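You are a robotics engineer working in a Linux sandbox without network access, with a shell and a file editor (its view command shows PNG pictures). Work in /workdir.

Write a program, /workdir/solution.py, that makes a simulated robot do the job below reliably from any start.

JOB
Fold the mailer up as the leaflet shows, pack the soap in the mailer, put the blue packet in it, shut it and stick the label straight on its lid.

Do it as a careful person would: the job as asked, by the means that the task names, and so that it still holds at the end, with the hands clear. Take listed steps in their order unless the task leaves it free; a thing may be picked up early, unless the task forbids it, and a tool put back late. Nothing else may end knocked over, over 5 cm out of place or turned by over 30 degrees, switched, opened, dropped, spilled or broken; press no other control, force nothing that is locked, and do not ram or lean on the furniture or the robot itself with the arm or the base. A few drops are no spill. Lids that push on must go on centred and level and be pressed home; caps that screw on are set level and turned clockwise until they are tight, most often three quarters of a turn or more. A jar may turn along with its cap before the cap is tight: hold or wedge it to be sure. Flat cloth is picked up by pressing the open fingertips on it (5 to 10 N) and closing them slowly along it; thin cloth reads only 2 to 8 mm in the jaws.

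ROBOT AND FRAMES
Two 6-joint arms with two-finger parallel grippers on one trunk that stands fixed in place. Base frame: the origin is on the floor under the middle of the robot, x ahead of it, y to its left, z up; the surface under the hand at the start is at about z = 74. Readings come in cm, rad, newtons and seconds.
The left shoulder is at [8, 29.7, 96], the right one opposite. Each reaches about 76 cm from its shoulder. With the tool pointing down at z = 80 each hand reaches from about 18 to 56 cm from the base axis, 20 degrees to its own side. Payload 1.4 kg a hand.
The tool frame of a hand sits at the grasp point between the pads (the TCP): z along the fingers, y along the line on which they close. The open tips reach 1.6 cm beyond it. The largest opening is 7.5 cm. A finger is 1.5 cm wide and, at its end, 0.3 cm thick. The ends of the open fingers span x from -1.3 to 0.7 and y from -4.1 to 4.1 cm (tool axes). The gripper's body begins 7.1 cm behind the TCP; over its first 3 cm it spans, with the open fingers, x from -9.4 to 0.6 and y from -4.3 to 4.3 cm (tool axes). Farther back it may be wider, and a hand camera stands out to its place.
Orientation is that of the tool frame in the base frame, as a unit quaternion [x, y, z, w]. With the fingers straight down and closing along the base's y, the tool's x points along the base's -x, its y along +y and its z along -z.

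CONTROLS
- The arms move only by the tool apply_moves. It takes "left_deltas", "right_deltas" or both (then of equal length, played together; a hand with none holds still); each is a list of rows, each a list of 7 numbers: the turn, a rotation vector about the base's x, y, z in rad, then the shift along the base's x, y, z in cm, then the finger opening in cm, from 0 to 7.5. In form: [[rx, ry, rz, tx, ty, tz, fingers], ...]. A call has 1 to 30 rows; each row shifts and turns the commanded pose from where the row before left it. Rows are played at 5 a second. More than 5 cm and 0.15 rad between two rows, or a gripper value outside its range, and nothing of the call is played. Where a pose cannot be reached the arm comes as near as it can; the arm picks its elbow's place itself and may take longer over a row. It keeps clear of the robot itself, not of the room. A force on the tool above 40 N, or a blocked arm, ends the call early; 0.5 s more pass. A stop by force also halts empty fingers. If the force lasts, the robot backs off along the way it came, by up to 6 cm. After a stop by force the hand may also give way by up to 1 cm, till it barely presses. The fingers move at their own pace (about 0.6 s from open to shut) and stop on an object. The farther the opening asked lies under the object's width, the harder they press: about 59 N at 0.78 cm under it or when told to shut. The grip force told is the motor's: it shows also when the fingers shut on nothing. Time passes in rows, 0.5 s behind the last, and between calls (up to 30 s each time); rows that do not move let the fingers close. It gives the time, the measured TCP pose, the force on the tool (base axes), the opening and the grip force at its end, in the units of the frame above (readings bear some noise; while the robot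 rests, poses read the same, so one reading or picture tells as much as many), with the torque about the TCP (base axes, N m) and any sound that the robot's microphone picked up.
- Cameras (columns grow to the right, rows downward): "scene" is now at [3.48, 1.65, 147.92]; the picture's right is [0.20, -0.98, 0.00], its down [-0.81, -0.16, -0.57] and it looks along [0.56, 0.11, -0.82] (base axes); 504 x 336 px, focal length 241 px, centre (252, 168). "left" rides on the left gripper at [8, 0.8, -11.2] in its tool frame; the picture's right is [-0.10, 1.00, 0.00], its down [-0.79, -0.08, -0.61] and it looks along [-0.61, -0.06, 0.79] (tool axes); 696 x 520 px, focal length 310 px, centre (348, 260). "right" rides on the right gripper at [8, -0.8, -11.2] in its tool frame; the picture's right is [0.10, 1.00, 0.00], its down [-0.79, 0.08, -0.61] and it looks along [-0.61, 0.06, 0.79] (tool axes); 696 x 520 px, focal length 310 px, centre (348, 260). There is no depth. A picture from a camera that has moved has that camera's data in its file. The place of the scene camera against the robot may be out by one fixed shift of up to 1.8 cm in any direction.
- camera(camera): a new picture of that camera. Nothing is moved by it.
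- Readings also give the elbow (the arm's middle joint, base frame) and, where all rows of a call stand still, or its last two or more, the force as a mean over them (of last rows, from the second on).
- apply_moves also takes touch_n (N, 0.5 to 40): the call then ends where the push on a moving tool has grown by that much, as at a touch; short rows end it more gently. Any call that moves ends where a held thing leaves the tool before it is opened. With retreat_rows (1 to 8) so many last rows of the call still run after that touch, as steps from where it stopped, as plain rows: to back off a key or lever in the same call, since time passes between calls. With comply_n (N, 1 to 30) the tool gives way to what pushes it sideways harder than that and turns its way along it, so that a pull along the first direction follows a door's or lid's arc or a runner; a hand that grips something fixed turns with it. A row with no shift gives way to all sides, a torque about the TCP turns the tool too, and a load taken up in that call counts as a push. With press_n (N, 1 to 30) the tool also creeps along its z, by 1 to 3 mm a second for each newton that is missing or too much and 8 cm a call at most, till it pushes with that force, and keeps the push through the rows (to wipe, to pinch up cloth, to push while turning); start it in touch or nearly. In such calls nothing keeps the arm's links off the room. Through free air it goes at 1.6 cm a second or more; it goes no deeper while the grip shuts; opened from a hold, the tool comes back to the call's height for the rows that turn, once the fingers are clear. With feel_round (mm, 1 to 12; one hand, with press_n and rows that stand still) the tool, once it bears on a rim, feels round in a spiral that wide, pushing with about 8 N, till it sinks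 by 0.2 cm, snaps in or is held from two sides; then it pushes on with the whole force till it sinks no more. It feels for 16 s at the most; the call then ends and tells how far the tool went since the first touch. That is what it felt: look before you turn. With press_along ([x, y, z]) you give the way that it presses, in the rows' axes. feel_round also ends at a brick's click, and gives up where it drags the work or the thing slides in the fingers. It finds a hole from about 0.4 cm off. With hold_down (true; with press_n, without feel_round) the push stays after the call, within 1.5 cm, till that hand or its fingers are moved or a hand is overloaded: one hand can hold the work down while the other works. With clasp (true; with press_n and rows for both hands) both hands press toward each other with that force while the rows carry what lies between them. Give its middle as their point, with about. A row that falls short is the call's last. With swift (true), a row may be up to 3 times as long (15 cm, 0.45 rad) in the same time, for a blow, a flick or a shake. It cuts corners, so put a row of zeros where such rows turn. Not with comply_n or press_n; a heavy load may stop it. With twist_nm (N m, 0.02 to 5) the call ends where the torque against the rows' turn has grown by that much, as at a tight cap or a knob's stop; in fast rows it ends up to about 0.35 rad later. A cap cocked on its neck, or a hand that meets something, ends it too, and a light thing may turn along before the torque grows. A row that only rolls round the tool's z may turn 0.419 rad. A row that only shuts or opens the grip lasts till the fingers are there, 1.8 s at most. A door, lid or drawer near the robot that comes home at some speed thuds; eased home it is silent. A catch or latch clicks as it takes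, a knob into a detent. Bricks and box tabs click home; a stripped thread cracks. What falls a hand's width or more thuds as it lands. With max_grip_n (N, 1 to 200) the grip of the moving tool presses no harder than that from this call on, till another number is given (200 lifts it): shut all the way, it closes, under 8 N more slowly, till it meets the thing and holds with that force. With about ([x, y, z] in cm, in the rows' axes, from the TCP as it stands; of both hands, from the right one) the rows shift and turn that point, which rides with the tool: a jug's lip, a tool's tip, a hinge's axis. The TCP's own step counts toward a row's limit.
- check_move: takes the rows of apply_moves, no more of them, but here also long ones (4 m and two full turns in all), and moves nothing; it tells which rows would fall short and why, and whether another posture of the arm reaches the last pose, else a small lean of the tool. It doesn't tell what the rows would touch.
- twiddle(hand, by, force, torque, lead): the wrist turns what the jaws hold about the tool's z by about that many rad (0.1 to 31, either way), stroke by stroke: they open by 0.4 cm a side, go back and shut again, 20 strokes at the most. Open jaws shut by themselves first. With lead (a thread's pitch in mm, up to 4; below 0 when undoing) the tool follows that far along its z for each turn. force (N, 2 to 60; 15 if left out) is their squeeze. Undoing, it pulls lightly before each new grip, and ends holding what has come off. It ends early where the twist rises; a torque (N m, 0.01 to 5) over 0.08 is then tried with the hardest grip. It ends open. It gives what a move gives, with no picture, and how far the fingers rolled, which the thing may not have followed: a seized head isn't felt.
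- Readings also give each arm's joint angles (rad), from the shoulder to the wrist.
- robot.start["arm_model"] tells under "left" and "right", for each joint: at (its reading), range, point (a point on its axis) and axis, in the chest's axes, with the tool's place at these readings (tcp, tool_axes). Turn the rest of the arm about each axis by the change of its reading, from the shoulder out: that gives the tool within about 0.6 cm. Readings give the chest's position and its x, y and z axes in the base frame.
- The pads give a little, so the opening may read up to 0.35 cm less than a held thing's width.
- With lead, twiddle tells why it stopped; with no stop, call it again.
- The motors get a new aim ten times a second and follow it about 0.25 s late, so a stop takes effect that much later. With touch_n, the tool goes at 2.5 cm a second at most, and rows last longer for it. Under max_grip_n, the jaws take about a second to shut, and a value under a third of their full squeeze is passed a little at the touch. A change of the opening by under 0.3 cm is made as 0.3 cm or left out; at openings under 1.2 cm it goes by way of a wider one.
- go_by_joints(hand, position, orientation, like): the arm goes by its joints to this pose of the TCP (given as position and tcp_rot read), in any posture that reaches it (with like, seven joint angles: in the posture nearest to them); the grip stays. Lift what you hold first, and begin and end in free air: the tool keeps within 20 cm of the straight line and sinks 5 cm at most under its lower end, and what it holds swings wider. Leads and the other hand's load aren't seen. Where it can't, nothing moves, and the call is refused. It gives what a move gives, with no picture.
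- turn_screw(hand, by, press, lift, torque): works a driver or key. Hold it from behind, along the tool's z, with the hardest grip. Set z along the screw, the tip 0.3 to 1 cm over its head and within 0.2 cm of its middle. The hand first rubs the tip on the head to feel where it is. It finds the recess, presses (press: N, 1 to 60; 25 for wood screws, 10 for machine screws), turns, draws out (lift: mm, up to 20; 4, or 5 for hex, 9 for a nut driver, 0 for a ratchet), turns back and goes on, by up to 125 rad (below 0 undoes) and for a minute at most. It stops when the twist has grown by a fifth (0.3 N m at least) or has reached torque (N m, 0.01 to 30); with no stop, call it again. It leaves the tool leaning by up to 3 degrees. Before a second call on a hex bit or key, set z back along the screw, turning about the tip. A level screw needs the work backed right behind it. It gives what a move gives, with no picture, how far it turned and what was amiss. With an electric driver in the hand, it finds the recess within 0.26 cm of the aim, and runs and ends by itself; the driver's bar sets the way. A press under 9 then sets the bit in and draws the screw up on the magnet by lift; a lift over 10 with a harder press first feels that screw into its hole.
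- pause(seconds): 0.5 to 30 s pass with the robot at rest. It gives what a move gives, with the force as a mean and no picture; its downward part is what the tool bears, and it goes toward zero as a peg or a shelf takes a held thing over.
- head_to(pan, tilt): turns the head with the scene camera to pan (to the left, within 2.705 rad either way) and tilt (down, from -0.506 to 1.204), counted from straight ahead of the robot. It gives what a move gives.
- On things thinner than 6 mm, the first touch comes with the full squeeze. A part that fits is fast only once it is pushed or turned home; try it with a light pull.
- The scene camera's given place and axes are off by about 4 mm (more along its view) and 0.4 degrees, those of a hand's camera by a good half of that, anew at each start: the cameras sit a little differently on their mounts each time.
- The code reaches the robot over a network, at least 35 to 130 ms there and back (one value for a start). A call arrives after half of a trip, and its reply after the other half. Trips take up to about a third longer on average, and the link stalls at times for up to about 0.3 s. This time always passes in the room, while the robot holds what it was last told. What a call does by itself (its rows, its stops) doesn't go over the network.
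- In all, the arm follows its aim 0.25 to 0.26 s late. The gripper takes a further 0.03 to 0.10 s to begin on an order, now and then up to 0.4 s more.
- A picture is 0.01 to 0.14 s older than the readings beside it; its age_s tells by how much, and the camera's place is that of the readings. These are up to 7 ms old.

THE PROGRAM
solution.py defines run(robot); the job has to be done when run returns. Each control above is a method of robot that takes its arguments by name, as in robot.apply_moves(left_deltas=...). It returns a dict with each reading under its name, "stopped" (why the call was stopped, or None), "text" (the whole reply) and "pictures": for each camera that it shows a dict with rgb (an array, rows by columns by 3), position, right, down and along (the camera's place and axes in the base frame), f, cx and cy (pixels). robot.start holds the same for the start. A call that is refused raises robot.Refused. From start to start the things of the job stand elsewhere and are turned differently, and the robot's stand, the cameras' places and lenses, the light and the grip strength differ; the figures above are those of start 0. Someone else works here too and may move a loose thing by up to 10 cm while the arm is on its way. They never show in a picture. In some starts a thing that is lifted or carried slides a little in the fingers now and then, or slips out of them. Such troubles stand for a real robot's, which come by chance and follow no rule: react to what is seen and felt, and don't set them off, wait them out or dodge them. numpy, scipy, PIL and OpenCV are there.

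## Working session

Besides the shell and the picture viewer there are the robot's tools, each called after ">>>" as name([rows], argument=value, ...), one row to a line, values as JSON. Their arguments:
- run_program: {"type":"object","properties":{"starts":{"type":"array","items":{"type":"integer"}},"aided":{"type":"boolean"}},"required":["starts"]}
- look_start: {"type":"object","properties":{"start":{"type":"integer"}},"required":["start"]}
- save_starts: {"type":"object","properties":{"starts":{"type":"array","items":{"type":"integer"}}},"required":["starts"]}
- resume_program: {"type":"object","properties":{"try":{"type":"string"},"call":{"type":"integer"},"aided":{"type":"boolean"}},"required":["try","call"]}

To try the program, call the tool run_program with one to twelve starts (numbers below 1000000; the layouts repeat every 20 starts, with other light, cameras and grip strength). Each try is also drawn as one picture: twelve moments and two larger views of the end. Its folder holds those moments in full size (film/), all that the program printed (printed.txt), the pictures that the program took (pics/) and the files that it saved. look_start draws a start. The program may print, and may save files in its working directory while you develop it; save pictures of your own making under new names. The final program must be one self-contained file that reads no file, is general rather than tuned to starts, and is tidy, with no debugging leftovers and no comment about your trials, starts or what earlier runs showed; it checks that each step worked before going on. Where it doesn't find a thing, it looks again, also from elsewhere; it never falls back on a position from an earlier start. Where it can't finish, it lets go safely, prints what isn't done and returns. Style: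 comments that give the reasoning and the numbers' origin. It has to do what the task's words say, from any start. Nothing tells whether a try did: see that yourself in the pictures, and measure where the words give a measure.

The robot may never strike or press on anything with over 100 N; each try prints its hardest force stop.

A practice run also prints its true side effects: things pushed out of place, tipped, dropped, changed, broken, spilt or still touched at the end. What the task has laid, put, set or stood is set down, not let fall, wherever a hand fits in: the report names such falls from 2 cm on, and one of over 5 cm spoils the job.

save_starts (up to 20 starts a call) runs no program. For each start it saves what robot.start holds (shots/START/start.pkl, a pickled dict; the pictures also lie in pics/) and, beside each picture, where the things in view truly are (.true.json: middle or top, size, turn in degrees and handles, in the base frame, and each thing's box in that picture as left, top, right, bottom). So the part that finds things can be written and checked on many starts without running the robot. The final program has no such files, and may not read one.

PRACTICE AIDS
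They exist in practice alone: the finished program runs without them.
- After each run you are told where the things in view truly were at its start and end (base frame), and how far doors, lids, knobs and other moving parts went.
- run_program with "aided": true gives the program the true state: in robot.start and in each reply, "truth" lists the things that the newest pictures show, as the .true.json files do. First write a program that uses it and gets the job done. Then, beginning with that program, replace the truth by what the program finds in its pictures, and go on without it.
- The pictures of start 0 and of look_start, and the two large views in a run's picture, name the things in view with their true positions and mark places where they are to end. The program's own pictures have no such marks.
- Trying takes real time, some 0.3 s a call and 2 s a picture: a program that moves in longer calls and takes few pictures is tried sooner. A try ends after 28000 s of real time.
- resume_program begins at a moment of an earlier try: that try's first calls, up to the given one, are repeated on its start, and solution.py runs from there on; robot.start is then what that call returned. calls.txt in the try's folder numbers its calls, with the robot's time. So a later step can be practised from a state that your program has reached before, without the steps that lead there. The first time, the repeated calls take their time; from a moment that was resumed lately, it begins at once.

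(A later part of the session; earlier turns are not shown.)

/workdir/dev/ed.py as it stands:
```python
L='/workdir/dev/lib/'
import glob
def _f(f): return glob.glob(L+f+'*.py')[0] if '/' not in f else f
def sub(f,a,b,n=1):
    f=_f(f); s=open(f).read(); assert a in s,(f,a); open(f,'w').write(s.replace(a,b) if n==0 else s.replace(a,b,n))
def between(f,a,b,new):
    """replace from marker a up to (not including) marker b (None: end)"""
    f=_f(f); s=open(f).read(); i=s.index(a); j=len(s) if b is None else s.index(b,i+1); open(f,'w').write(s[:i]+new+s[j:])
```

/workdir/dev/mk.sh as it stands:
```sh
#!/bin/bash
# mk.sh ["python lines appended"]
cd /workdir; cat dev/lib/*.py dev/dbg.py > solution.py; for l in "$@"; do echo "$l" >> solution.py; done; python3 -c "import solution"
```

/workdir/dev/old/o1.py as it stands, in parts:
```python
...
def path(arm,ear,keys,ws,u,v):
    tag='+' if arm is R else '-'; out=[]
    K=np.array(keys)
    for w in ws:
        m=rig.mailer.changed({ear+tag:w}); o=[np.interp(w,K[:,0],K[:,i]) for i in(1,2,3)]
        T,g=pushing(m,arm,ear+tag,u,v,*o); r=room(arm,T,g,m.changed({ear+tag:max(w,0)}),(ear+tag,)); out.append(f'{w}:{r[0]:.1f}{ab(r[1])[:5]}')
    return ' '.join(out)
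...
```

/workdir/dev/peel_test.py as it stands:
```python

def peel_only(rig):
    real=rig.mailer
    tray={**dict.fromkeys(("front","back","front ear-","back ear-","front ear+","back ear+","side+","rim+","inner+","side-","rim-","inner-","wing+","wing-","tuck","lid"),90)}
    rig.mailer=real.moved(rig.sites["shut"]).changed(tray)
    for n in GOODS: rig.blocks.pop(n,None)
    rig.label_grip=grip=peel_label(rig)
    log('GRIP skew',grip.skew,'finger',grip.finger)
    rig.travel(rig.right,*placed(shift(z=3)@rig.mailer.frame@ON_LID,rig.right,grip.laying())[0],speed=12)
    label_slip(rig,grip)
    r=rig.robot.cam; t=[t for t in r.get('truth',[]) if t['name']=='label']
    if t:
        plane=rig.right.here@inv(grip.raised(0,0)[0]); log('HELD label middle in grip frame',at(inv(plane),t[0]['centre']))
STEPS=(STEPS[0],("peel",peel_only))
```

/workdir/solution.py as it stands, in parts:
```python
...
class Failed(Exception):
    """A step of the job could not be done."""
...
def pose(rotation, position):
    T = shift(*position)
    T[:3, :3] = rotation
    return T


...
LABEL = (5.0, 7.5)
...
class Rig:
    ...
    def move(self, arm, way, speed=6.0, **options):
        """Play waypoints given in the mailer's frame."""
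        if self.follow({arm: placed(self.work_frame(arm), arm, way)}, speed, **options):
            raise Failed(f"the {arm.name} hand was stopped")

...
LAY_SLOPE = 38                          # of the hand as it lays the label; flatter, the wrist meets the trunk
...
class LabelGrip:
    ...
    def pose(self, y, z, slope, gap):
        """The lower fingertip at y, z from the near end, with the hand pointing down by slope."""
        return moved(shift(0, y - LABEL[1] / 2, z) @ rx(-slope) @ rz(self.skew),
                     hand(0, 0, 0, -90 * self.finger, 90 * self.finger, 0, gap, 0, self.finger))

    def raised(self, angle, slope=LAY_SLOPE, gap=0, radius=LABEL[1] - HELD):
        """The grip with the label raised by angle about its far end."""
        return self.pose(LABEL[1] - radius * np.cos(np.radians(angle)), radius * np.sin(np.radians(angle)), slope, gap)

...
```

>>> run_program(starts=[296,299,133,116,119,297,109,131], aided=true)

```text
start 296: the program ran to its end; ended at 119 s after 53 calls; force stops 0; side effects: pk label is still touched; picture: runs/121_start296/film.png
truly, at the start (base frame, cm): mailer middle [40.5, -1.2, 74.1], turned 103.0 degrees; soap middle [33.6, 25.2, 74.9], turned 144.0 degrees; mailer inside top [40.1, -1.3, 74.3], turned 103.0 degrees; blue packet middle [44.3, 38.5, 74.8], turned 23.0 degrees; label middle [31.6, -42.2, 81.5], turned -96.0 degrees; mailer right inner wall middle [36.5, 16.2, 74.1], turned to 0.0 degrees (shut 90.0, open 0.0); mailer left back ear middle [35.5, -13.9, 74.1], turned to 0.0 degrees (shut 90.0, open 0.0); mailer left lid wing middle [27.6, -14.5, 74.1], turned to 0.0 degrees (shut 90.0, open 0.0); mailer right wall top middle [37.1, 13.4, 74.1], turned to -0.0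 degrees (shut 90.0, open 0.0); mailer back wall middle [32.9, -3.0, 74.1], turned to -0.0 degrees (shut 90.0, open 0.0); mailer lid middle [25.4, -4.7, 74.1], turned to -0.0 degrees (shut 90.0, open 0.0); mailer right outer wall middle [37.8, 10.5, 74.1], turned to -0.0 degrees (shut 90.0, open 0.0); mailer left outer wall middle [43.2, -12.9, 74.1], turned to -0.0 degrees (shut 90.0, open 0.0); mailer right back ear middle [30.5, 8.0, 74.1], turned to 0.0 degrees (shut 90.0, open 0.0); mailer left wall top middle [43.9, -15.8, 74.1], turned to -0.0 degrees (shut 90.0, open 0.0); mailer right front ear middle [45.4, 11.5, 74.1], turned to -0.0 degrees (shut 90.0, open 0.0)
truly, at the end (base frame, cm): mailer middle [40.5, -1.2, 74.1], turned 103.0 degrees; soap middle [33.6, 25.2, 74.9], turned 144.0 degrees; mailer inside top [40.1, -1.3, 74.3], turned 103.0 degrees; label middle [40.6, 4.0, 87.2], turned -91.0 degrees; mailer right outer wall middle [37.8, 10.5, 74.1], turned to -0.0 degrees (shut 90.0, open 0.0); mailer right back ear middle [30.5, 8.0, 74.1], turned to 0.0 degrees (shut 90.0, open 0.0); mailer right wall top middle [37.1, 13.4, 74.1], turned to -0.0 degrees (shut 90.0, open 0.0); mailer back wall middle [32.9, -3.0, 74.1], turned to -0.0 degrees (shut 90.0, open 0.0); mailer right front ear middle [45.4, 11.5, 74.1], turned to -0.0 degrees (shut 90.0, open 0.0); mailer front wall middle [48.1, 0.5, 74.1], turned to 0.0 degrees (shut 90.0, open 0.0); mailer right inner wall middle [36.5, 16.2, 74.1], turned to 0.0 degrees (shut 90.0, open 0.0); mailer right lid wing middle [23.1, 5.2, 74.1], turned to 0.0 degrees (shut 90.0, open 0.0); mailer lid middle [25.4, -4.7, 74.1], turned to -0.0 degrees (shut 90.0, open 0.0); mailer left outer wall middle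 [43.2, -12.9, 74.1], turned to -0.0 degrees (shut 90.0, open 0.0); mailer left back ear middle [35.5, -13.9, 74.1], turned to 0.0 degrees (shut 90.0, open 0.0); mailer left front ear middle [50.5, -10.4, 74.1], turned to -0.0 degrees (shut 90.0, open 0.0)
truly, parts that move: mailer right inner wall turns from 90 (shut) to 0 (open) degrees: 0 at the start, 0 to 0 on the way, 0 at the end; mailer left back ear turns from 90 (shut) to 0 (open) degrees: 0 at the start, 0 to 0 on the way, 0 at the end; mailer left lid wing turns from 90 (shut) to 0 (open) degrees: 0 at the start, 0 to 0 on the way, 0 at the end; mailer right wall top turns from 90 (shut) to 0 (open) degrees: -0 at the start, -0 to -0 on the way, -0 at the end; mailer back wall turns from 90 (shut) to 0 (open) degrees: -0 at the start, -0 to -0 on the way, -0 at the end; mailer lid turns from 90 (shut) to 0 (open) degrees: -0 at the start, -0 to -0 on the way, -0 at the end; mailer right outer wall turns from 90 (shut) to 0 (open) degrees: -0 at the start, -0 to -0 on the way, -0 at the end; mailer left outer wall turns from 90 (shut) to 0 (open) degrees: -0 at the start, -0 to -0 on the way, -0 at the end

start 299: the program ran to its end; ended at 128 s after 53 calls; force stops 0; side effects: pk label is still touched; picture: runs/121_start299/film.png
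truly, at the start (base frame, cm): mailer middle [37.3, -0.4, 74.1], turned -142.0 degrees; soap middle [53.5, 24.1, 74.9], turned 136.0 degrees; mailer inside top [37.6, -0.7, 74.3], turned -142.0 degrees; blue packet middle [31.6, 21.1, 74.8], turned 125.0 degrees; label middle [33.5, -31.4, 81.5], turned -70.0 degrees; mailer right back ear middle [33.1, -13.3, 74.1], turned to 0.0 degrees (shut 90.0, open 0.0); mailer right outer wall middle [27.8, -7.7, 74.1], turned to -0.0 degrees (shut 90.0, open 0.0); mailer right wall top middle [25.5, -9.5, 74.1], turned to -0.0 degrees (shut 90.0, open 0.0); mailer right inner wall middle [23.2, -11.3, 74.1], turned to 0.0 degrees (shut 90.0, open 0.0); mailer right lid wing middle [38.8, -18.8, 74.1], turned to 0.0 degrees (shut 90.0, open 0.0); mailer back wall middle [42.1, -6.5, 74.1], turned to -0.0 degrees (shut 90.0, open 0.0); mailer right front ear middle [23.8, -1.1, 74.1], turned to -0.0 degrees (shut 90.0, open 0.0); label feeder middle [37.8, -29.9, 77.7], turned -70.0 degrees; mailer front wall middle [32.6, 5.8, 74.1], turned to 0.0 degrees (shut 90.0, open 0.0); mailer lid middle [46.8, -12.6, 74.1], turned to -0.0 degrees (shut 90.0, open 0.0); mailer left front ear middle [41.5, 12.6, 74.1], turned to -0.0 degrees (shut 90.0, open 0.0)
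truly, at the end (base frame, cm): mailer middle [37.3, -0.4, 74.1], turned -142.0 degrees; soap middle [53.5, 24.1, 74.9], turned 136.0 degrees; mailer inside top [37.6, -0.7, 74.3], turned -142.0 degrees; blue packet middle [31.6, 21.1, 74.8], turned 125.0 degrees; label middle [41.2, 3.8, 87.1], turned -91.0 degrees; mailer front wall middle [32.6, 5.8, 74.1], turned to 0.0 degrees (shut 90.0, open 0.0); mailer left outer wall middle [46.8, 7.0, 74.1], turned to -0.0 degrees (shut 90.0, open 0.0); mailer left front ear middle [41.5, 12.6, 74.1], turned to -0.0 degrees (shut 90.0, open 0.0); mailer back wall middle [42.1, -6.5, 74.1], turned to -0.0 degrees (shut 90.0, open 0.0); mailer left wall top middle [49.2, 8.8, 74.1], turned to -0.0 degrees (shut 90.0, open 0.0); mailer left back ear middle [50.9, 0.4, 74.1], turned to 0.0 degrees (shut 90.0, open 0.0); mailer left inner wall middle [51.5, 10.6, 74.1], turned to 0.0 degrees (shut 90.0, open 0.0); mailer right front ear middle [23.8, -1.1, 74.1], turned to -0.0 degrees (shut 90.0, open 0.0); mailer right outer wall middle [27.8, -7.7, 74.1], turned to -0.0 degrees (shut 90.0, open 0.0); mailer right back ear middle [33.1, -13.3, 74.1], turned to 0.0 degrees (shut 90.0, open 0.0); mailer lid middle [46.8, -12.6, 74.1], turned to -0.0 degrees (shut 90.0, open 0.0)
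truly, parts that move: mailer right back ear turns from 90 (shut) to 0 (open) degrees: 0 at the start, 0 to 0 on the way, 0 at the end; mailer right outer wall turns from 90 (shut) to 0 (open) degrees: -0 at the start, -0 to -0 on the way, -0 at the end; mailer right wall top turns from 90 (shut) to 0 (open) degrees: -0 at the start, -0 to -0 on the way, -0 at the end; mailer right inner wall turns from 90 (shut) to 0 (open) degrees: 0 at the start, 0 to 0 on the way, 0 at the end; mailer right lid wing turns from 90 (shut) to 0 (open) degrees: 0 at the start, 0 to 0 on the way, 0 at the end; mailer back wall turns from 90 (shut) to 0 (open) degrees: -0 at the start, -0 to -0 on the way, -0 at the end; mailer right front ear turns from 90 (shut) to 0 (open) degrees: -0 at the start, -0 to -0 on the way, -0 at the end; mailer front wall turns from 90 (shut) to 0 (open) degrees: 0 at the start, 0 to 0 on the way, 0 at the end

start 133: the program ran to its end; ended at 121 s after 54 calls; force stops 0; side effects: pk label is still touched; picture: runs/121_start133/film.png
truly, at the start (base frame, cm): mailer middle [37.9, 12.6, 74.1], turned -71.0 degrees; soap middle [28.6, 44.7, 74.9], turned -161.0 degrees; mailer inside top [38.2, 12.8, 74.3], turned -71.0 degrees; blue packet middle [45.7, 39.8, 74.8], turned -179.0 degrees; label middle [32.6, -28.8, 81.5], turned -79.0 degrees; mailer left inner wall middle [31.9, 29.5, 74.1], turned to -0.0 degrees (shut 90.0, open 0.0); mailer left wall top middle [32.9, 26.8, 74.1], turned to -0.0 degrees (shut 90.0, open 0.0); mailer right front ear middle [34.3, -0.5, 74.1], turned to -0.0 degrees (shut 90.0, open 0.0); mailer left outer wall middle [33.9, 23.9, 74.1], turned to -0.0 degrees (shut 90.0, open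 0.0); mailer left back ear middle [41.4, 25.7, 74.1], turned to 0.0 degrees (shut 90.0, open 0.0); mailer front wall middle [30.5, 10.1, 74.1], turned to 0.0 degrees (shut 90.0, open 0.0); mailer left front ear middle [26.9, 20.7, 74.1], turned to -0.0 degrees (shut 90.0, open 0.0); mailer right outer wall middle [41.8, 1.3, 74.1], turned to -0.0 degrees (shut 90.0, open 0.0); mailer right wall top middle [42.8, -1.5, 74.1], turned to -0.0 degrees (shut 90.0, open 0.0); mailer right inner wall middle [43.8, -4.3, 74.1], turned to 0.0 degrees (shut 90.0, open 0.0); mailer left lid wing middle [49.2, 27.3, 74.1], turned to 0.0 degrees (shut 90.0, open 0.0)
truly, at the end (base frame, cm): mailer middle [37.9, 12.6, 74.1], turned -71.0 degrees; soap middle [28.6, 44.7, 74.9], turned -161.0 degrees; mailer inside top [38.2, 12.8, 74.3], turned -71.0 degrees; blue packet middle [45.7, 39.8, 74.8], turned -179.0 degrees; label middle [40.5, 4.7, 87.0], turned -89.0 degrees; mailer right outer wall middle [41.8, 1.3, 74.1], turned to -0.0 degrees (shut 90.0, open 0.0); mailer right front ear middle [34.3, -0.5, 74.1], turned to -0.0 degrees (shut 90.0, open 0.0); mailer front wall middle [30.5, 10.1, 74.1], turned to 0.0 degrees (shut 90.0, open 0.0); mailer right wall top middle [42.8, -1.5, 74.1], turned to -0.0 degrees (shut 90.0, open 0.0); mailer right back ear middle [48.8, 4.6, 74.1], turned to 0.0 degrees (shut 90.0, open 0.0); mailer right inner wall middle [43.8, -4.3, 74.1], turned to 0.0 degrees (shut 90.0, open 0.0); mailer back wall middle [45.2, 15.2, 74.1], turned to -0.0 degrees (shut 90.0, open 0.0); mailer right lid wing middle [55.8, 8.2, 74.1], turned to 0.0 degrees (shut 90.0, open 0.0); mailer left front ear middle [26.9, 20.7, 74.1], turned to -0.0 degrees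 (shut 90.0, open 0.0); mailer left outer wall middle [33.9, 23.9, 74.1], turned to -0.0 degrees (shut 90.0, open 0.0); mailer lid middle [52.4, 17.7, 74.1], turned to -0.0 degrees (shut 90.0, open 0.0)
truly, parts that move: mailer left inner wall turns from 90 (shut) to 0 (open) degrees: -0 at the start, -0 to -0 on the way, -0 at the end; mailer left wall top turns from 90 (shut) to 0 (open) degrees: -0 at the start, -0 to -0 on the way, -0 at the end; mailer right front ear turns from 90 (shut) to 0 (open) degrees: -0 at the start, -0 to -0 on the way, -0 at the end; mailer left outer wall turns from 90 (shut) to 0 (open) degrees: -0 at the start, -0 to -0 on the way, -0 at the end; mailer left back ear turns from 90 (shut) to 0 (open) degrees: 0 at the start, 0 to 0 on the way, 0 at the end; mailer front wall turns from 90 (shut) to 0 (open) degrees: 0 at the start, 0 to 0 on the way, 0 at the end; mailer left front ear turns from 90 (shut) to 0 (open) degrees: -0 at the start, -0 to -0 on the way, -0 at the end; mailer right outer wall turns from 90 (shut) to 0 (open) degrees: -0 at the start, -0 to -0 on the way, -0 at the end

start 116: the program ran to its end; ended at 123 s after 54 calls; force stops 0; side effects: pk label is still touched; picture: runs/121_start116/film.png
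truly, at the start (base frame, cm): mailer middle [40.5, -1.2, 74.1], turned 103.0 degrees; soap middle [33.6, 25.2, 74.9], turned 144.0 degrees; mailer inside top [40.1, -1.3, 74.3], turned 103.0 degrees; blue packet middle [44.3, 38.5, 74.8], turned 23.0 degrees; label middle [31.6, -42.2, 81.5], turned -96.0 degrees; mailer right inner wall middle [36.5, 16.2, 74.1], turned to 0.0 degrees (shut 90.0, open 0.0); mailer left back ear middle [35.5, -13.9, 74.1], turned to 0.0 degrees (shut 90.0, open 0.0); mailer left lid wing middle [27.6, -14.5, 74.1], turned to 0.0 degrees (shut 90.0, open 0.0); mailer right wall top middle [37.1, 13.4, 74.1], turned to -0.0 degrees (shut 90.0, open 0.0); mailer right outer wall middle [37.8, 10.5, 74.1], turned to -0.0 degrees (shut 90.0, open 0.0); mailer back wall middle [32.9, -3.0, 74.1], turned to -0.0 degrees (shut 90.0, open 0.0); mailer lid middle [25.4, -4.7, 74.1], turned to -0.0 degrees (shut 90.0, open 0.0); mailer right back ear middle [30.5, 8.0, 74.1], turned to 0.0 degrees (shut 90.0, open 0.0); mailer left outer wall middle [43.2, -12.9, 74.1], turned to -0.0 degrees (shut 90.0, open 0.0); mailer right front ear middle [45.4, 11.5, 74.1], turned to -0.0 degrees (shut 90.0, open 0.0); mailer left wall top middle [43.9, -15.8, 74.1], turned to -0.0 degrees (shut 90.0, open 0.0)
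truly, at the end (base frame, cm): mailer middle [40.5, -1.2, 74.1], turned 103.0 degrees; soap middle [33.6, 25.2, 74.9], turned 144.0 degrees; mailer inside top [40.1, -1.3, 74.3], turned 103.0 degrees; blue packet middle [44.3, 38.5, 74.8], turned 23.0 degrees; label middle [40.7, 4.1, 87.4], turned -90.0 degrees; mailer right outer wall middle [37.8, 10.5, 74.1], turned to -0.0 degrees (shut 90.0, open 0.0); mailer right back ear middle [30.5, 8.0, 74.1], turned to 0.0 degrees (shut 90.0, open 0.0); mailer right wall top middle [37.1, 13.4, 74.1], turned to -0.0 degrees (shut 90.0, open 0.0); mailer back wall middle [32.9, -3.0, 74.1], turned to -0.0 degrees (shut 90.0, open 0.0); mailer right front ear middle [45.4, 11.5, 74.1], turned to -0.0 degrees (shut 90.0, open 0.0); mailer front wall middle [48.1, 0.5, 74.1], turned to 0.0 degrees (shut 90.0, open 0.0); mailer right inner wall middle [36.5, 16.2, 74.1], turned to 0.0 degrees (shut 90.0, open 0.0); mailer right lid wing middle [23.1, 5.2, 74.1], turned to 0.0 degrees (shut 90.0, open 0.0); mailer lid middle [25.4, -4.7, 74.1], turned to -0.0 degrees (shut 90.0, open 0.0); mailer left outer wall middle [43.2, -12.9, 74.1], turned to -0.0 degrees (shut 90.0, open 0.0); mailer left front ear middle [50.5, -10.4, 74.1], turned to -0.0 degrees (shut 90.0, open 0.0)
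truly, parts that move: mailer right inner wall turns from 90 (shut) to 0 (open) degrees: 0 at the start, 0 to 0 on the way, 0 at the end; mailer left back ear turns from 90 (shut) to 0 (open) degrees: 0 at the start, 0 to 0 on the way, 0 at the end; mailer left lid wing turns from 90 (shut) to 0 (open) degrees: 0 at the start, 0 to 0 on the way, 0 at the end; mailer right wall top turns from 90 (shut) to 0 (open) degrees: -0 at the start, -0 to -0 on the way, -0 at the end; mailer right outer wall turns from 90 (shut) to 0 (open) degrees: -0 at the start, -0 to -0 on the way, -0 at the end; mailer back wall turns from 90 (shut) to 0 (open) degrees: -0 at the start, -0 to -0 on the way, -0 at the end; mailer lid turns from 90 (shut) to 0 (open) degrees: -0 at the start, -0 to -0 on the way, -0 at the end; mailer right back ear turns from 90 (shut) to 0 (open) degrees: 0 at the start, 0 to 0 on the way, 0 at the end

start 119: the program ran to its end; ended at 227 s after 107 calls; force stops 0; side effects: none; picture: runs/121_start119/film.png
truly, at the start (base frame, cm): mailer middle [37.3, -0.3, 74.1], turned -142.0 degrees; soap middle [53.5, 24.1, 74.9], turned 136.0 degrees; mailer inside top [37.6, -0.7, 74.3], turned -142.0 degrees; blue packet middle [31.6, 21.1, 74.8], turned 125.0 degrees; label middle [33.5, -31.4, 81.5], turned -70.0 degrees; mailer right wall top middle [25.5, -9.5, 74.1], turned to -0.0 degrees (shut 90.0, open 0.0); mailer right outer wall middle [27.8, -7.7, 74.1], turned to -0.0 degrees (shut 90.0, open 0.0); mailer right inner wall middle [23.2, -11.3, 74.1], turned to 0.0 degrees (shut 90.0, open 0.0); mailer front wall middle [32.6, 5.8, 74.1], turned to 0.0 degrees (shut 90.0, open 0.0); mailer right front ear middle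 [23.8, -1.1, 74.1], turned to -0.0 degrees (shut 90.0, open 0.0); mailer right back ear middle [33.1, -13.3, 74.1], turned to 0.0 degrees (shut 90.0, open 0.0); mailer left front ear middle [41.5, 12.6, 74.1], turned to -0.0 degrees (shut 90.0, open 0.0); mailer back wall middle [42.1, -6.5, 74.1], turned to -0.0 degrees (shut 90.0, open 0.0); mailer left outer wall middle [46.8, 7.0, 74.1], turned to -0.0 degrees (shut 90.0, open 0.0); mailer right lid wing middle [38.8, -18.8, 74.1], turned to 0.0 degrees (shut 90.0, open 0.0); mailer left wall top middle [49.2, 8.8, 74.1], turned to -0.0 degrees (shut 90.0, open 0.0)
truly, at the end (base frame, cm): mailer middle [37.3, -0.3, 74.1], turned -142.0 degrees; soap middle [53.5, 24.1, 74.9], turned 136.0 degrees; mailer inside top [37.6, -0.7, 74.3], turned -142.0 degrees; blue packet middle [31.6, 21.1, 74.8], turned 125.0 degrees; label middle [35.2, -30.7, 81.5], turned -70.0 degrees; folded red t-shirt middle [41.9, 60.5, 77.1], turned -89.0 degrees; folded red t-shirt middle [42.2, 61.0, 75.0], turned -91.0 degrees; label feeder middle [37.8, -29.9, 77.7], turned -70.0 degrees; bottle cap middle [38.7, -75.5, 75.1], turned 90.0 degrees; refill bottle middle [47.7, -81.5, 80.9], turned 4.0 degrees; mailer right lid wing middle [38.8, -18.8, 74.1], turned to 0.0 degrees (shut 90.0, open 0.0)
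truly, parts that move: mailer right wall top turns from 90 (shut) to 0 (open) degrees: -0 at the start, -0 to -0 on the way, -0 at the end; mailer right outer wall turns from 90 (shut) to 0 (open) degrees: -0 at the start, -0 to -0 on the way, -0 at the end; mailer right inner wall turns from 90 (shut) to 0 (open) degrees: 0 at the start, 0 to 0 on the way, 0 at the end; mailer front wall turns from 90 (shut) to 0 (open) degrees: 0 at the start, 0 to 0 on the way, 0 at the end; mailer right front ear turns from 90 (shut) to 0 (open) degrees: -0 at the start, -0 to -0 on the way, -0 at the end; mailer right back ear turns from 90 (shut) to 0 (open) degrees: 0 at the start, 0 to 0 on the way, 0 at the end; mailer left front ear turns from 90 (shut) to 0 (open) degrees: -0 at the start, -0 to -0 on the way, -0 at the end; mailer back wall turns from 90 (shut) to 0 (open) degrees: -0 at the start, -0 to -0 on the way, -0 at the end

start 297: the program ran to its end; ended at 123 s after 53 calls; force stops 0; side effects: pk label is still touched; picture: runs/121_start297/film.png
truly, at the start (base frame, cm): mailer middle [29.0, 12.2, 74.1], turned -71.0 degrees; soap middle [48.9, 42.1, 74.9], turned -27.0 degrees; mailer inside top [29.4, 12.4, 74.3], turned -71.0 degrees; blue packet middle [38.9, 35.6, 74.8], turned -82.0 degrees; label middle [36.7, -18.1, 81.5], turned -58.0 degrees; mailer right front ear middle [25.4, -0.8, 74.1], turned to -0.0 degrees (shut 90.0, open 0.0); mailer right outer wall middle [32.9, 0.9, 74.1], turned to -0.0 degrees (shut 90.0, open 0.0); mailer right wall top middle [33.8, -1.9, 74.1], turned to -0.0 degrees (shut 90.0, open 0.0); mailer right inner wall middle [34.8, -4.7, 74.1], turned to 0.0 degrees (shut 90.0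, open 0.0); mailer front wall middle [21.7, 9.8, 74.1], turned to 0.0 degrees (shut 90.0, open 0.0); mailer right back ear middle [39.9, 4.1, 74.1], turned to 0.0 degrees (shut 90.0, open 0.0); mailer left lid wing middle [40.5, 26.8, 74.1], turned to 0.0 degrees (shut 90.0, open 0.0); mailer left back ear middle [32.7, 25.3, 74.1], turned to 0.0 degrees (shut 90.0, open 0.0); mailer left inner wall middle [23.3, 29.2, 74.1], turned to -0.0 degrees (shut 90.0, open 0.0); label feeder middle [40.6, -15.7, 77.7], turned -58.0 degrees; mailer left wall top middle [24.2, 26.4, 74.1], turned to -0.0 degrees (shut 90.0, open 0.0)
truly, at the end (base frame, cm): mailer middle [29.0, 12.2, 74.1], turned -71.0 degrees; soap middle [48.9, 42.1, 74.9], turned -27.0 degrees; mailer inside top [29.4, 12.4, 74.3], turned -71.0 degrees; label middle [39.6, 8.4, 87.0], turned -90.0 degrees; mailer right back ear middle [39.9, 4.1, 74.1], turned to 0.0 degrees (shut 90.0, open 0.0); mailer back wall middle [36.4, 14.8, 74.1], turned to -0.0 degrees (shut 90.0, open 0.0); mailer right outer wall middle [32.9, 0.9, 74.1], turned to -0.0 degrees (shut 90.0, open 0.0); mailer right lid wing middle [47.0, 7.6, 74.1], turned to 0.0 degrees (shut 90.0, open 0.0); mailer lid middle [43.6, 17.2, 74.1], turned to -0.0 degrees (shut 90.0, open 0.0); mailer right wall top middle [33.8, -1.9, 74.1], turned to -0.0 degrees (shut 90.0, open 0.0); mailer right inner wall middle [34.8, -4.7, 74.1], turned to 0.0 degrees (shut 90.0, open 0.0); mailer right front ear middle [25.4, -0.8, 74.1], turned to -0.0 degrees (shut 90.0, open 0.0); mailer front wall middle [21.7, 9.8, 74.1], turned to 0.0 degrees (shut 90.0, open 0.0); mailer left back ear middle [32.7, 25.3, 74.1], turned to 0.0 degrees (shut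 90.0, open 0.0); mailer tuck flap middle [50.5, 19.5, 74.1], turned to -0.0 degrees (shut 90.0, open 0.0); mailer left outer wall middle [25.2, 23.6, 74.1], turned to -0.0 degrees (shut 90.0, open 0.0)
truly, parts that move: mailer right front ear turns from 90 (shut) to 0 (open) degrees: -0 at the start, -0 to -0 on the way, -0 at the end; mailer right outer wall turns from 90 (shut) to 0 (open) degrees: -0 at the start, -0 to -0 on the way, -0 at the end; mailer right wall top turns from 90 (shut) to 0 (open) degrees: -0 at the start, -0 to -0 on the way, -0 at the end; mailer right inner wall turns from 90 (shut) to 0 (open) degrees: 0 at the start, 0 to 0 on the way, 0 at the end; mailer front wall turns from 90 (shut) to 0 (open) degrees: 0 at the start, 0 to 0 on the way, 0 at the end; mailer right back ear turns from 90 (shut) to 0 (open) degrees: 0 at the start, 0 to 0 on the way, 0 at the end; mailer left lid wing turns from 90 (shut) to 0 (open) degrees: 0 at the start, 0 to 0 on the way, 0 at the end; mailer left back ear turns from 90 (shut) to 0 (open) degrees: 0 at the start, 0 to 0 on the way, 0 at the end

start 109: the program ran to its end; ended at 119 s after 54 calls; force stops 0; side effects: pk label is still touched; picture: runs/121_start109/film.png
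truly, at the start (base frame, cm): mailer middle [33.5, -1.5, 74.1], turned -135.0 degrees; soap middle [43.5, 25.7, 74.9], turned -119.0 degrees; mailer inside top [33.8, -1.8, 74.3], turned -135.0 degrees; blue packet middle [27.2, 27.4, 74.8], turned -166.0 degrees; label middle [45.2, -34.3, 81.5], turned -74.0 degrees; mailer right back ear middle [31.0, -14.8, 74.1], turned to 0.0 degrees (shut 90.0, open 0.0); mailer right outer wall middle [25.0, -9.9, 74.1], turned to -0.0 degrees (shut 90.0, open 0.0); mailer right wall top middle [22.9, -12.0, 74.1], turned to -0.0 degrees (shut 90.0, open 0.0); mailer right lid wing middle [37.3, -19.6, 74.1], turned to 0.0 degrees (shut 90.0, open 0.0); mailer back wall middle [39.0, -7.0, 74.1], turned to -0.0 degrees (shut 90.0, open 0.0); mailer right inner wall middle [20.8, -14.1, 74.1], turned to 0.0 degrees (shut 90.0, open 0.0); mailer lid middle [44.4, -12.4, 74.1], turned to -0.0 degrees (shut 90.0, open 0.0); mailer right front ear middle [20.2, -4.0, 74.1], turned to -0.0 degrees (shut 90.0, open 0.0); mailer left front ear middle [36.1, 11.9, 74.1], turned to -0.0 degrees (shut 90.0, open 0.0); mailer front wall middle [28.1, 4.0, 74.1], turned to 0.0 degrees (shut 90.0, open 0.0); mailer tuck flap middle [49.5, -17.6, 74.1], turned to -0.0 degrees (shut 90.0, open 0.0)
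truly, at the end (base frame, cm): mailer middle [33.5, -1.5, 74.1], turned -135.0 degrees; soap middle [43.5, 25.7, 74.9], turned -119.0 degrees; mailer inside top [33.8, -1.8, 74.3], turned -135.0 degrees; blue packet middle [27.2, 27.4, 74.8], turned -166.0 degrees; label middle [41.2, 4.2, 87.6], turned -90.0 degrees; mailer left outer wall middle [42.0, 7.0, 74.1], turned to -0.0 degrees (shut 90.0, open 0.0); mailer left wall top middle [44.2, 9.1, 74.1], turned to -0.0 degrees (shut 90.0, open 0.0); mailer left front ear middle [36.1, 11.9, 74.1], turned to -0.0 degrees (shut 90.0, open 0.0); mailer left back ear middle [46.9, 1.0, 74.1], turned to 0.0 degrees (shut 90.0, open 0.0); mailer left inner wall middle [46.2, 11.1, 74.1], turned to -0.0 degrees (shut 90.0, open 0.0); mailer front wall middle [28.1, 4.0, 74.1], turned to 0.0 degrees (shut 90.0, open 0.0); mailer back wall middle [39.0, -7.0, 74.1], turned to -0.0 degrees (shut 90.0, open 0.0); mailer left lid wing middle [51.6, -5.4, 74.1], turned to 0.0 degrees (shut 90.0, open 0.0); mailer lid middle [44.4, -12.4, 74.1], turned to -0.0 degrees (shut 90.0, open 0.0); mailer right outer wall middle [25.0, -9.9, 74.1], turned to -0.0 degrees (shut 90.0, open 0.0); mailer right front ear middle [20.2, -4.0, 74.1], turned to -0.0 degrees (shut 90.0, open 0.0)
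truly, parts that move: mailer right back ear turns from 90 (shut) to 0 (open) degrees: 0 at the start, 0 to 0 on the way, 0 at the end; mailer right outer wall turns from 90 (shut) to 0 (open) degrees: -0 at the start, -0 to -0 on the way, -0 at the end; mailer right wall top turns from 90 (shut) to 0 (open) degrees: -0 at the start, -0 to -0 on the way, -0 at the end; mailer right lid wing turns from 90 (shut) to 0 (open) degrees: 0 at the start, 0 to 0 on the way, 0 at the end; mailer back wall turns from 90 (shut) to 0 (open) degrees: -0 at the start, -0 to -0 on the way, -0 at the end; mailer right inner wall turns from 90 (shut) to 0 (open) degrees: 0 at the start, 0 to 0 on the way, 0 at the end; mailer lid turns from 90 (shut) to 0 (open) degrees: -0 at the start, -0 to -0 on the way, -0 at the end; mailer right front ear turns from 90 (shut) to 0 (open) degrees: -0 at the start, -0 to -0 on the way, -0 at the end

start 131: the program ran to its end; ended at 112 s after 57 calls; force stops 0; side effects: pk label is still touched; picture: runs/121_start131/film.png
truly, at the start (base frame, cm): mailer middle [41.8, -10.1, 74.1], turned -33.0 degrees; soap middle [51.7, 29.8, 74.9], turned 121.0 degrees; mailer inside top [42.0, -9.8, 74.3], turned -33.0 degrees; blue packet middle [29.4, 7.4, 74.8], turned 67.0 degrees; label middle [36.6, -40.2, 81.5], turned -60.0 degrees; mailer left front ear middle [28.2, -10.3, 74.1], turned to -0.0 degrees (shut 90.0, open 0.0); mailer front wall middle [37.5, -16.6, 74.1], turned to 0.0 degrees (shut 90.0, open 0.0); mailer left outer wall middle [31.7, -3.5, 74.1], turned to -0.0 degrees (shut 90.0, open 0.0); mailer left wall top middle [29.2, -1.9, 74.1], turned to -0.0 degrees (shut 90.0, open 0.0); mailer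 left inner wall middle [26.8, -0.3, 74.1], turned to -0.0 degrees (shut 90.0, open 0.0); mailer left back ear middle [36.6, 2.5, 74.1], turned to 0.0 degrees (shut 90.0, open 0.0); mailer right front ear middle [46.9, -22.7, 74.1], turned to -0.0 degrees (shut 90.0, open 0.0); mailer left lid wing middle [41.8, 8.4, 74.1], turned to 0.0 degrees (shut 90.0, open 0.0); mailer back wall middle [46.1, -3.6, 74.1], turned to -0.0 degrees (shut 90.0, open 0.0); mailer right outer wall middle [51.8, -16.7, 74.1], turned to -0.0 degrees (shut 90.0, open 0.0); label feeder middle [40.6, -37.9, 77.7], turned -60.0 degrees
truly, at the end (base frame, cm): mailer middle [41.8, -10.1, 74.1], turned -33.0 degrees; soap middle [51.7, 29.8, 74.9], turned 121.0 degrees; mailer inside top [42.0, -9.8, 74.3], turned -33.0 degrees; blue packet middle [29.4, 7.4, 74.8], turned 67.0 degrees; label middle [42.1, -3.8, 87.0], turned -87.0 degrees; mailer back wall middle [46.1, -3.6, 74.1], turned to -0.0 degrees (shut 90.0, open 0.0); mailer left back ear middle [36.6, 2.5, 74.1], turned to 0.0 degrees (shut 90.0, open 0.0); mailer left outer wall middle [31.7, -3.5, 74.1], turned to -0.0 degrees (shut 90.0, open 0.0); mailer left wall top middle [29.2, -1.9, 74.1], turned to -0.0 degrees (shut 90.0, open 0.0); mailer front wall middle [37.5, -16.6, 74.1], turned to 0.0 degrees (shut 90.0, open 0.0); mailer left front ear middle [28.2, -10.3, 74.1], turned to -0.0 degrees (shut 90.0, open 0.0); mailer left lid wing middle [41.8, 8.4, 74.1], turned to 0.0 degrees (shut 90.0, open 0.0); mailer left inner wall middle [26.8, -0.3, 74.1], turned to -0.0 degrees (shut 90.0, open 0.0); mailer lid middle [50.3, 2.8, 74.1], turned to -0.0 degrees (shut 90.0, open 0.0); mailer right back ear middle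 [55.3, -9.9, 74.1], turned to 0.0 degrees (shut 90.0, open 0.0); mailer right outer wall middle [51.8, -16.7, 74.1], turned to -0.0 degrees (shut 90.0, open 0.0)
truly, parts that move: mailer left front ear turns from 90 (shut) to 0 (open) degrees: -0 at the start, -0 to -0 on the way, -0 at the end; mailer front wall turns from 90 (shut) to 0 (open) degrees: 0 at the start, 0 to 0 on the way, 0 at the end; mailer left outer wall turns from 90 (shut) to 0 (open) degrees: -0 at the start, -0 to -0 on the way, -0 at the end; mailer left wall top turns from 90 (shut) to 0 (open) degrees: -0 at the start, -0 to -0 on the way, -0 at the end; mailer left inner wall turns from 90 (shut) to 0 (open) degrees: -0 at the start, -0 to -0 on the way, -0 at the end; mailer left back ear turns from 90 (shut) to 0 (open) degrees: 0 at the start, 0 to 0 on the way, 0 at the end; mailer right front ear turns from 90 (shut) to 0 (open) degrees: -0 at the start, -0 to -0 on the way, -0 at the end; mailer left lid wing turns from 90 (shut) to 0 (open) degrees: 0 at the start, 0 to 0 on the way, 0 at the end
```

```bash
cd /workdir && cp dev/solution_117.py solution.py; for s in 296 299 133 116 297 109 131; do echo == $s; grep -E "peel_label:(2[3-9])|pinch_label|HELD|GRIP|!!" runs/121_start$s/log.txt | cut -c1-130; done; echo == 119; sed -n '/STEP 1/,$p' runs/121_start119/log.txt | grep -vE "travel|rest" | cut -c1-150
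```

```text
== 296
98 peel_label:25 move R | label=31.8,-42.2,82.2,-96,0
100 pinch_label:8 move R g1.82 |
102 pinch_label:10 follow R e0.7,-0.2,0.3 | label=32.2,-42.3,82.7,-96,0
106 peel_label:27 move R | label=30.1,-42,87.9,-96,66
GRIP skew -15 finger -1
HELD label middle in grip frame [ 0.24 -0.27 -0.29]
== 299
102 peel_label:25 move R e-0.4,-0.1,-0.2 | label=33.6,-31.4,82.2,-70,0
104 pinch_label:8 move R g1.84 | label=34,-31.2,82.4,-70,8
106 pinch_label:10 follow R e0.8,0.2,0.4 | label=34.3,-31.1,82.7,-70,0
110 peel_label:27 move R | label=31.9,-31.8,87.7,-70,71
GRIP skew -15 finger -1
HELD label middle in grip frame [ 0.63  0.3  -0.02]
== 133
100 peel_label:25 move R e-0.5,0.0,-0.1 | label=32.7,-28.7,82.1,-79,0
101 pinch_label:8 move R g1.43 | label=33.3,-28.8,82.2,-79,8
103 pinch_label:10 follow R e1.0,0.2,0.8 | label=33.8,-28.7,82.6,-79,0
107 peel_label:27 move R | label=31.3,-29,87.1,-79,67
GRIP skew -15 finger -1
HELD label middle in grip frame [-0.21 -0.17 -0.61]
== 116
99 peel_label:25 move R | label=31.7,-42.2,82.1,-96,0
100 pinch_label:8 move R |
102 pinch_label:10 follow R e0.8,0.0,0.4 | label=32.2,-42.3,82.6,-96,0
106 peel_label:27 move R | label=30.1,-42,87.8,-97,67
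GRIP skew -15 finger -1
HELD label middle in grip frame [ 0.39 -0.19 -0.21]
== 297
106 peel_label:25 move R e-0.2,-0.2,-0.4 | label=36.8,-18,82.1,-58,0
108 pinch_label:8 move R | label=37.1,-18,82.3,-58,8
109 pinch_label:10 follow R e0.7,0.4,0.6 | label=37.5,-17.7,82.6,-58,0
114 peel_label:27 move R | label=35.7,-18.8,87.5,-58,62
GRIP skew -15 finger -1
HELD label middle in grip frame [0.02 0.66 0.08]
== 109
95 peel_label:25 move R e-0.4,-0.3,-0.3 | label=45.2,-34.3,82,-74,0
96 pinch_label:8 move R e-0.3,-0.4,-0.2 F-4,1,2 |
97 pinch_label:9 settle R | label=45.5,-34.2,82.4,-74,0
99 pinch_label:10 follow R | label=45.3,-34.2,82.6,-74,7
103 peel_label:27 move R | label=44.1,-34.5,88.1,-74,62
GRIP skew -15 finger -1
HELD label middle in grip frame [0.25 0.03 0.05]
== 131
86 peel_label:25 move R e-0.5,-0.1,-0.1 | label=36.7,-40.2,82,-60,0
87 pinch_label:8 move R e-0.4,-0.2,-0.1 |
88 pinch_label:9 settle R |
88 pinch_label:9 settle R |
89 pinch_label:9 settle R |
91 pinch_label:10 follow R e0.4,0.4,0.6 F-1,-2,6 | label=37.1,-39.9,82.6,-60,0
95 peel_label:27 move R e0.7,0.2,-0.1 | label=36.5,-40.6,87.5,-60,60
GRIP skew 25 finger 1
HELD label middle in grip frame [ 0.2   0.21 -0.24]
== 119
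STEP 1 peel call 40 t=84 real=82
   FIND feeder  41s 0 [ 37.  -28.9 -66. ] |
   FIND label  43r 0 [ 32.8 -31.2 -69.5] |
   FIND label  45r 0 [ 32.8 -31.2 -69.5] |
98 peel_label:25 move R | label=33.6,-31.4,82.2,-70,0
100 pinch_label:8 move R g1.82 | label=35.2,-30.7,81.5,-70,0
102 pinch_label:10 follow R |
106 peel_label:27 move R |
GRIP skew -15 finger -1
   FIND label  53l 0 None |
   FIND feeder  54s 0 [ 39.  -28.5 -66. ] |
!! TROUBLE 1 the label stayed on the feeder ['peel_only', 'label_slip'] x=37.3 yaw=-142.0
126 let_go:12 follow R |
127 let_go:17 follow L |
   !! right arm -2.8 let_go:17 follow
130 let_go:17 follow R e2.0,-0.7,-2.4 |
STEP 1 peel call 60 t=146 real=135
   FIND feeder  61s 0 [ 39.  -28.1 -66. ] |
   FIND label  63r 0 [ 34.5 -30.5 -70. ] |
   FIND label  65r 0 [ 34.5 -30.4 -70. ] |
158 peel_label:25 move R e-0.6,-0.2,-0.3 | label=35.2,-30.7,81.9,-70,0
159 pinch_label:8 move R e-0.7,-0.2,-0.3 |
160 pinch_label:9 settle R e-0.6,-0.3,-0.3 F-4,0,3 |
161 pinch_label:9 settle R e-0.5,-0.2,-0.3 F-9,0,4 |
162 pinch_label:9 settle R e-0.5,-0.2,-0.3 F-8,-1,3 |
163 pinch_label:10 follow R F-9,1,9 g1.43 |
165 pinch_label:8 move R e-0.4,-0.1,-0.2 |
166 pinch_label:9 settle R F-4,-2,-3 |
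166 pinch_label:9 settle R F-8,-0,4 |
167 pinch_label:9 settle R F-6,-0,-0 |
169 pinch_label:10 follow R F-9,0,5 g1.3 |
170 pinch_label:8 move R F-4,-1,-0 | label=35.2,-30.7,81.9,-70,4
172 pinch_label:10 follow R F-14,3,12 g1.07 | label=35.2,-30.7,82,-70,0
!! TROUBLE 1 the fingers shut on the feeder's edge ['peel_only', 'peel_label', 'pinch_label'] x=37.3 yaw=-142.0
173 let_go:12 follow R e0.5,0.2,0.3 | label=35.2,-30.7,81.9,-70,6
177 let_go:17 follow R e1.8,0.8,0.9 | label=35.2,-30.7,81.5,-70,0
STEP 1 peel call 82 t=185 real=184
   FIND feeder  83s 0 [ 39.  -28.1 -66. ] |
   FIND label  85r 0 [ 34.5 -30.4 -70. ] |
   FIND label  87r 0 [ 34.5 -30.4 -70. ] |
197 peel_label:25 move R e-0.6,-0.2,-0.2 | label=35.2,-30.7,81.9,-70,0
198 pinch_label:8 move R e-0.7,-0.2,-0.3 |
199 pinch_label:9 settle R e-0.7,-0.2,-0.3 |
200 pinch_label:9 settle R e-0.6,-0.3,-0.3 F-4,-2,-0 | label=35.2,-30.7,82.3,-70,18
201 pinch_label:9 settle R e-0.5,-0.3,-0.3 F-8,-0,4 | label=35.3,-30.7,81.9,-70,5
203 pinch_label:10 follow R F-8,1,5 g1.51 |
205 pinch_label:8 move R F-5,0,1 | label=35.3,-30.7,81.9,-70,0
205 pinch_label:9 settle R F-4,-1,-2 |
206 pinch_label:9 settle R F-5,-1,-6 |
   TEXT stopped in row 1 (right hand): the held thing left the tool; the commanded pose is now the measured one
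207 pinch_label:9 settle R |
209 pinch_label:10 follow R F-4,1,6 g1.33 |
210 pinch_label:8 move R |
211 pinch_label:9 settle R |
212 pinch_label:9 settle R |
212 pinch_label:9 settle R |
214 pinch_label:10 follow R F-11,4,14 g0.96 |
!! TROUBLE 1 the fingers shut on the feeder's edge ['peel_only', 'peel_label', 'pinch_label'] x=37.3 yaw=-142.0
215 let_go:12 follow R e0.4,0.3,0.1 |
219 let_go:17 follow R e0.5,0.4,0.0 | label=35.2,-30.7,81.5,-70,0
GAVE UP
```

```bash
cd /workdir && cp dev/lib_117/*.py dev/lib/ && python3 - <<'EOF'
import sys; sys.path.insert(0,'/workdir/dev')
from ed import sub
sub('g_','''HELD = 1.4                              # how much of its length is between the pads
''','''FREE = 2.4                              # how much of its length juts out over the feeder's edge
HELD = 1.4                              # how much of it is between the pads
''')
sub('g_','''    def raised(self, angle, slope=LAY_SLOPE, gap=0, radius=LABEL[1] - HELD):
        """The grip with the label raised by angle about its far end."""
        return self.pose(LABEL[1] - radius * np.cos(np.radians(angle)), radius * np.sin(np.radians(angle)), slope, gap)
''','''    def raised(self, angle, slope=LAY_SLOPE, gap=0, radius=LABEL[1] - HELD, pivot=LABEL[1]):
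        """The grip with the label raised by angle about its far end, or about another pivot."""
        return self.pose(pivot - radius * np.cos(np.radians(angle)), radius * np.sin(np.radians(angle)), slope, gap)
''')
sub('g_','''        return ([self.pose(y, z, slope, gap) for y, z in hook],
                [self.pose(HELD, 0.2, slope, max(less, 0)) for less in np.arange(gap - 1, -4, -1)],
''','''        # The stiff free end swings up about the feeder's edge as the fingers shut, and jams between
        # them unless they follow it. The hand's own lag makes up the last 15 degrees.
        return ([self.pose(y, z, slope, gap) for y, z in hook],
                [self.raised(t * (slope - 15), slope, (1 - t) * gap, FREE - HELD, FREE)
                 for t in np.minimum(np.arange(1, 10) / 6, 1)],
''')
sub('g_','''    rig.move(right, pinch, 5, max_grip_n=30)
''','''    rig.move(right, pinch, 5, max_grip_n=30)
    if right.gap > 0.2:
        raise Failed("the label's end is jammed between the fingers")
''')
EOF
dev/mk.sh && cat dev/peel_test.py >> solution.py && python3 -c "import solution"
```

```text
(no output)
```

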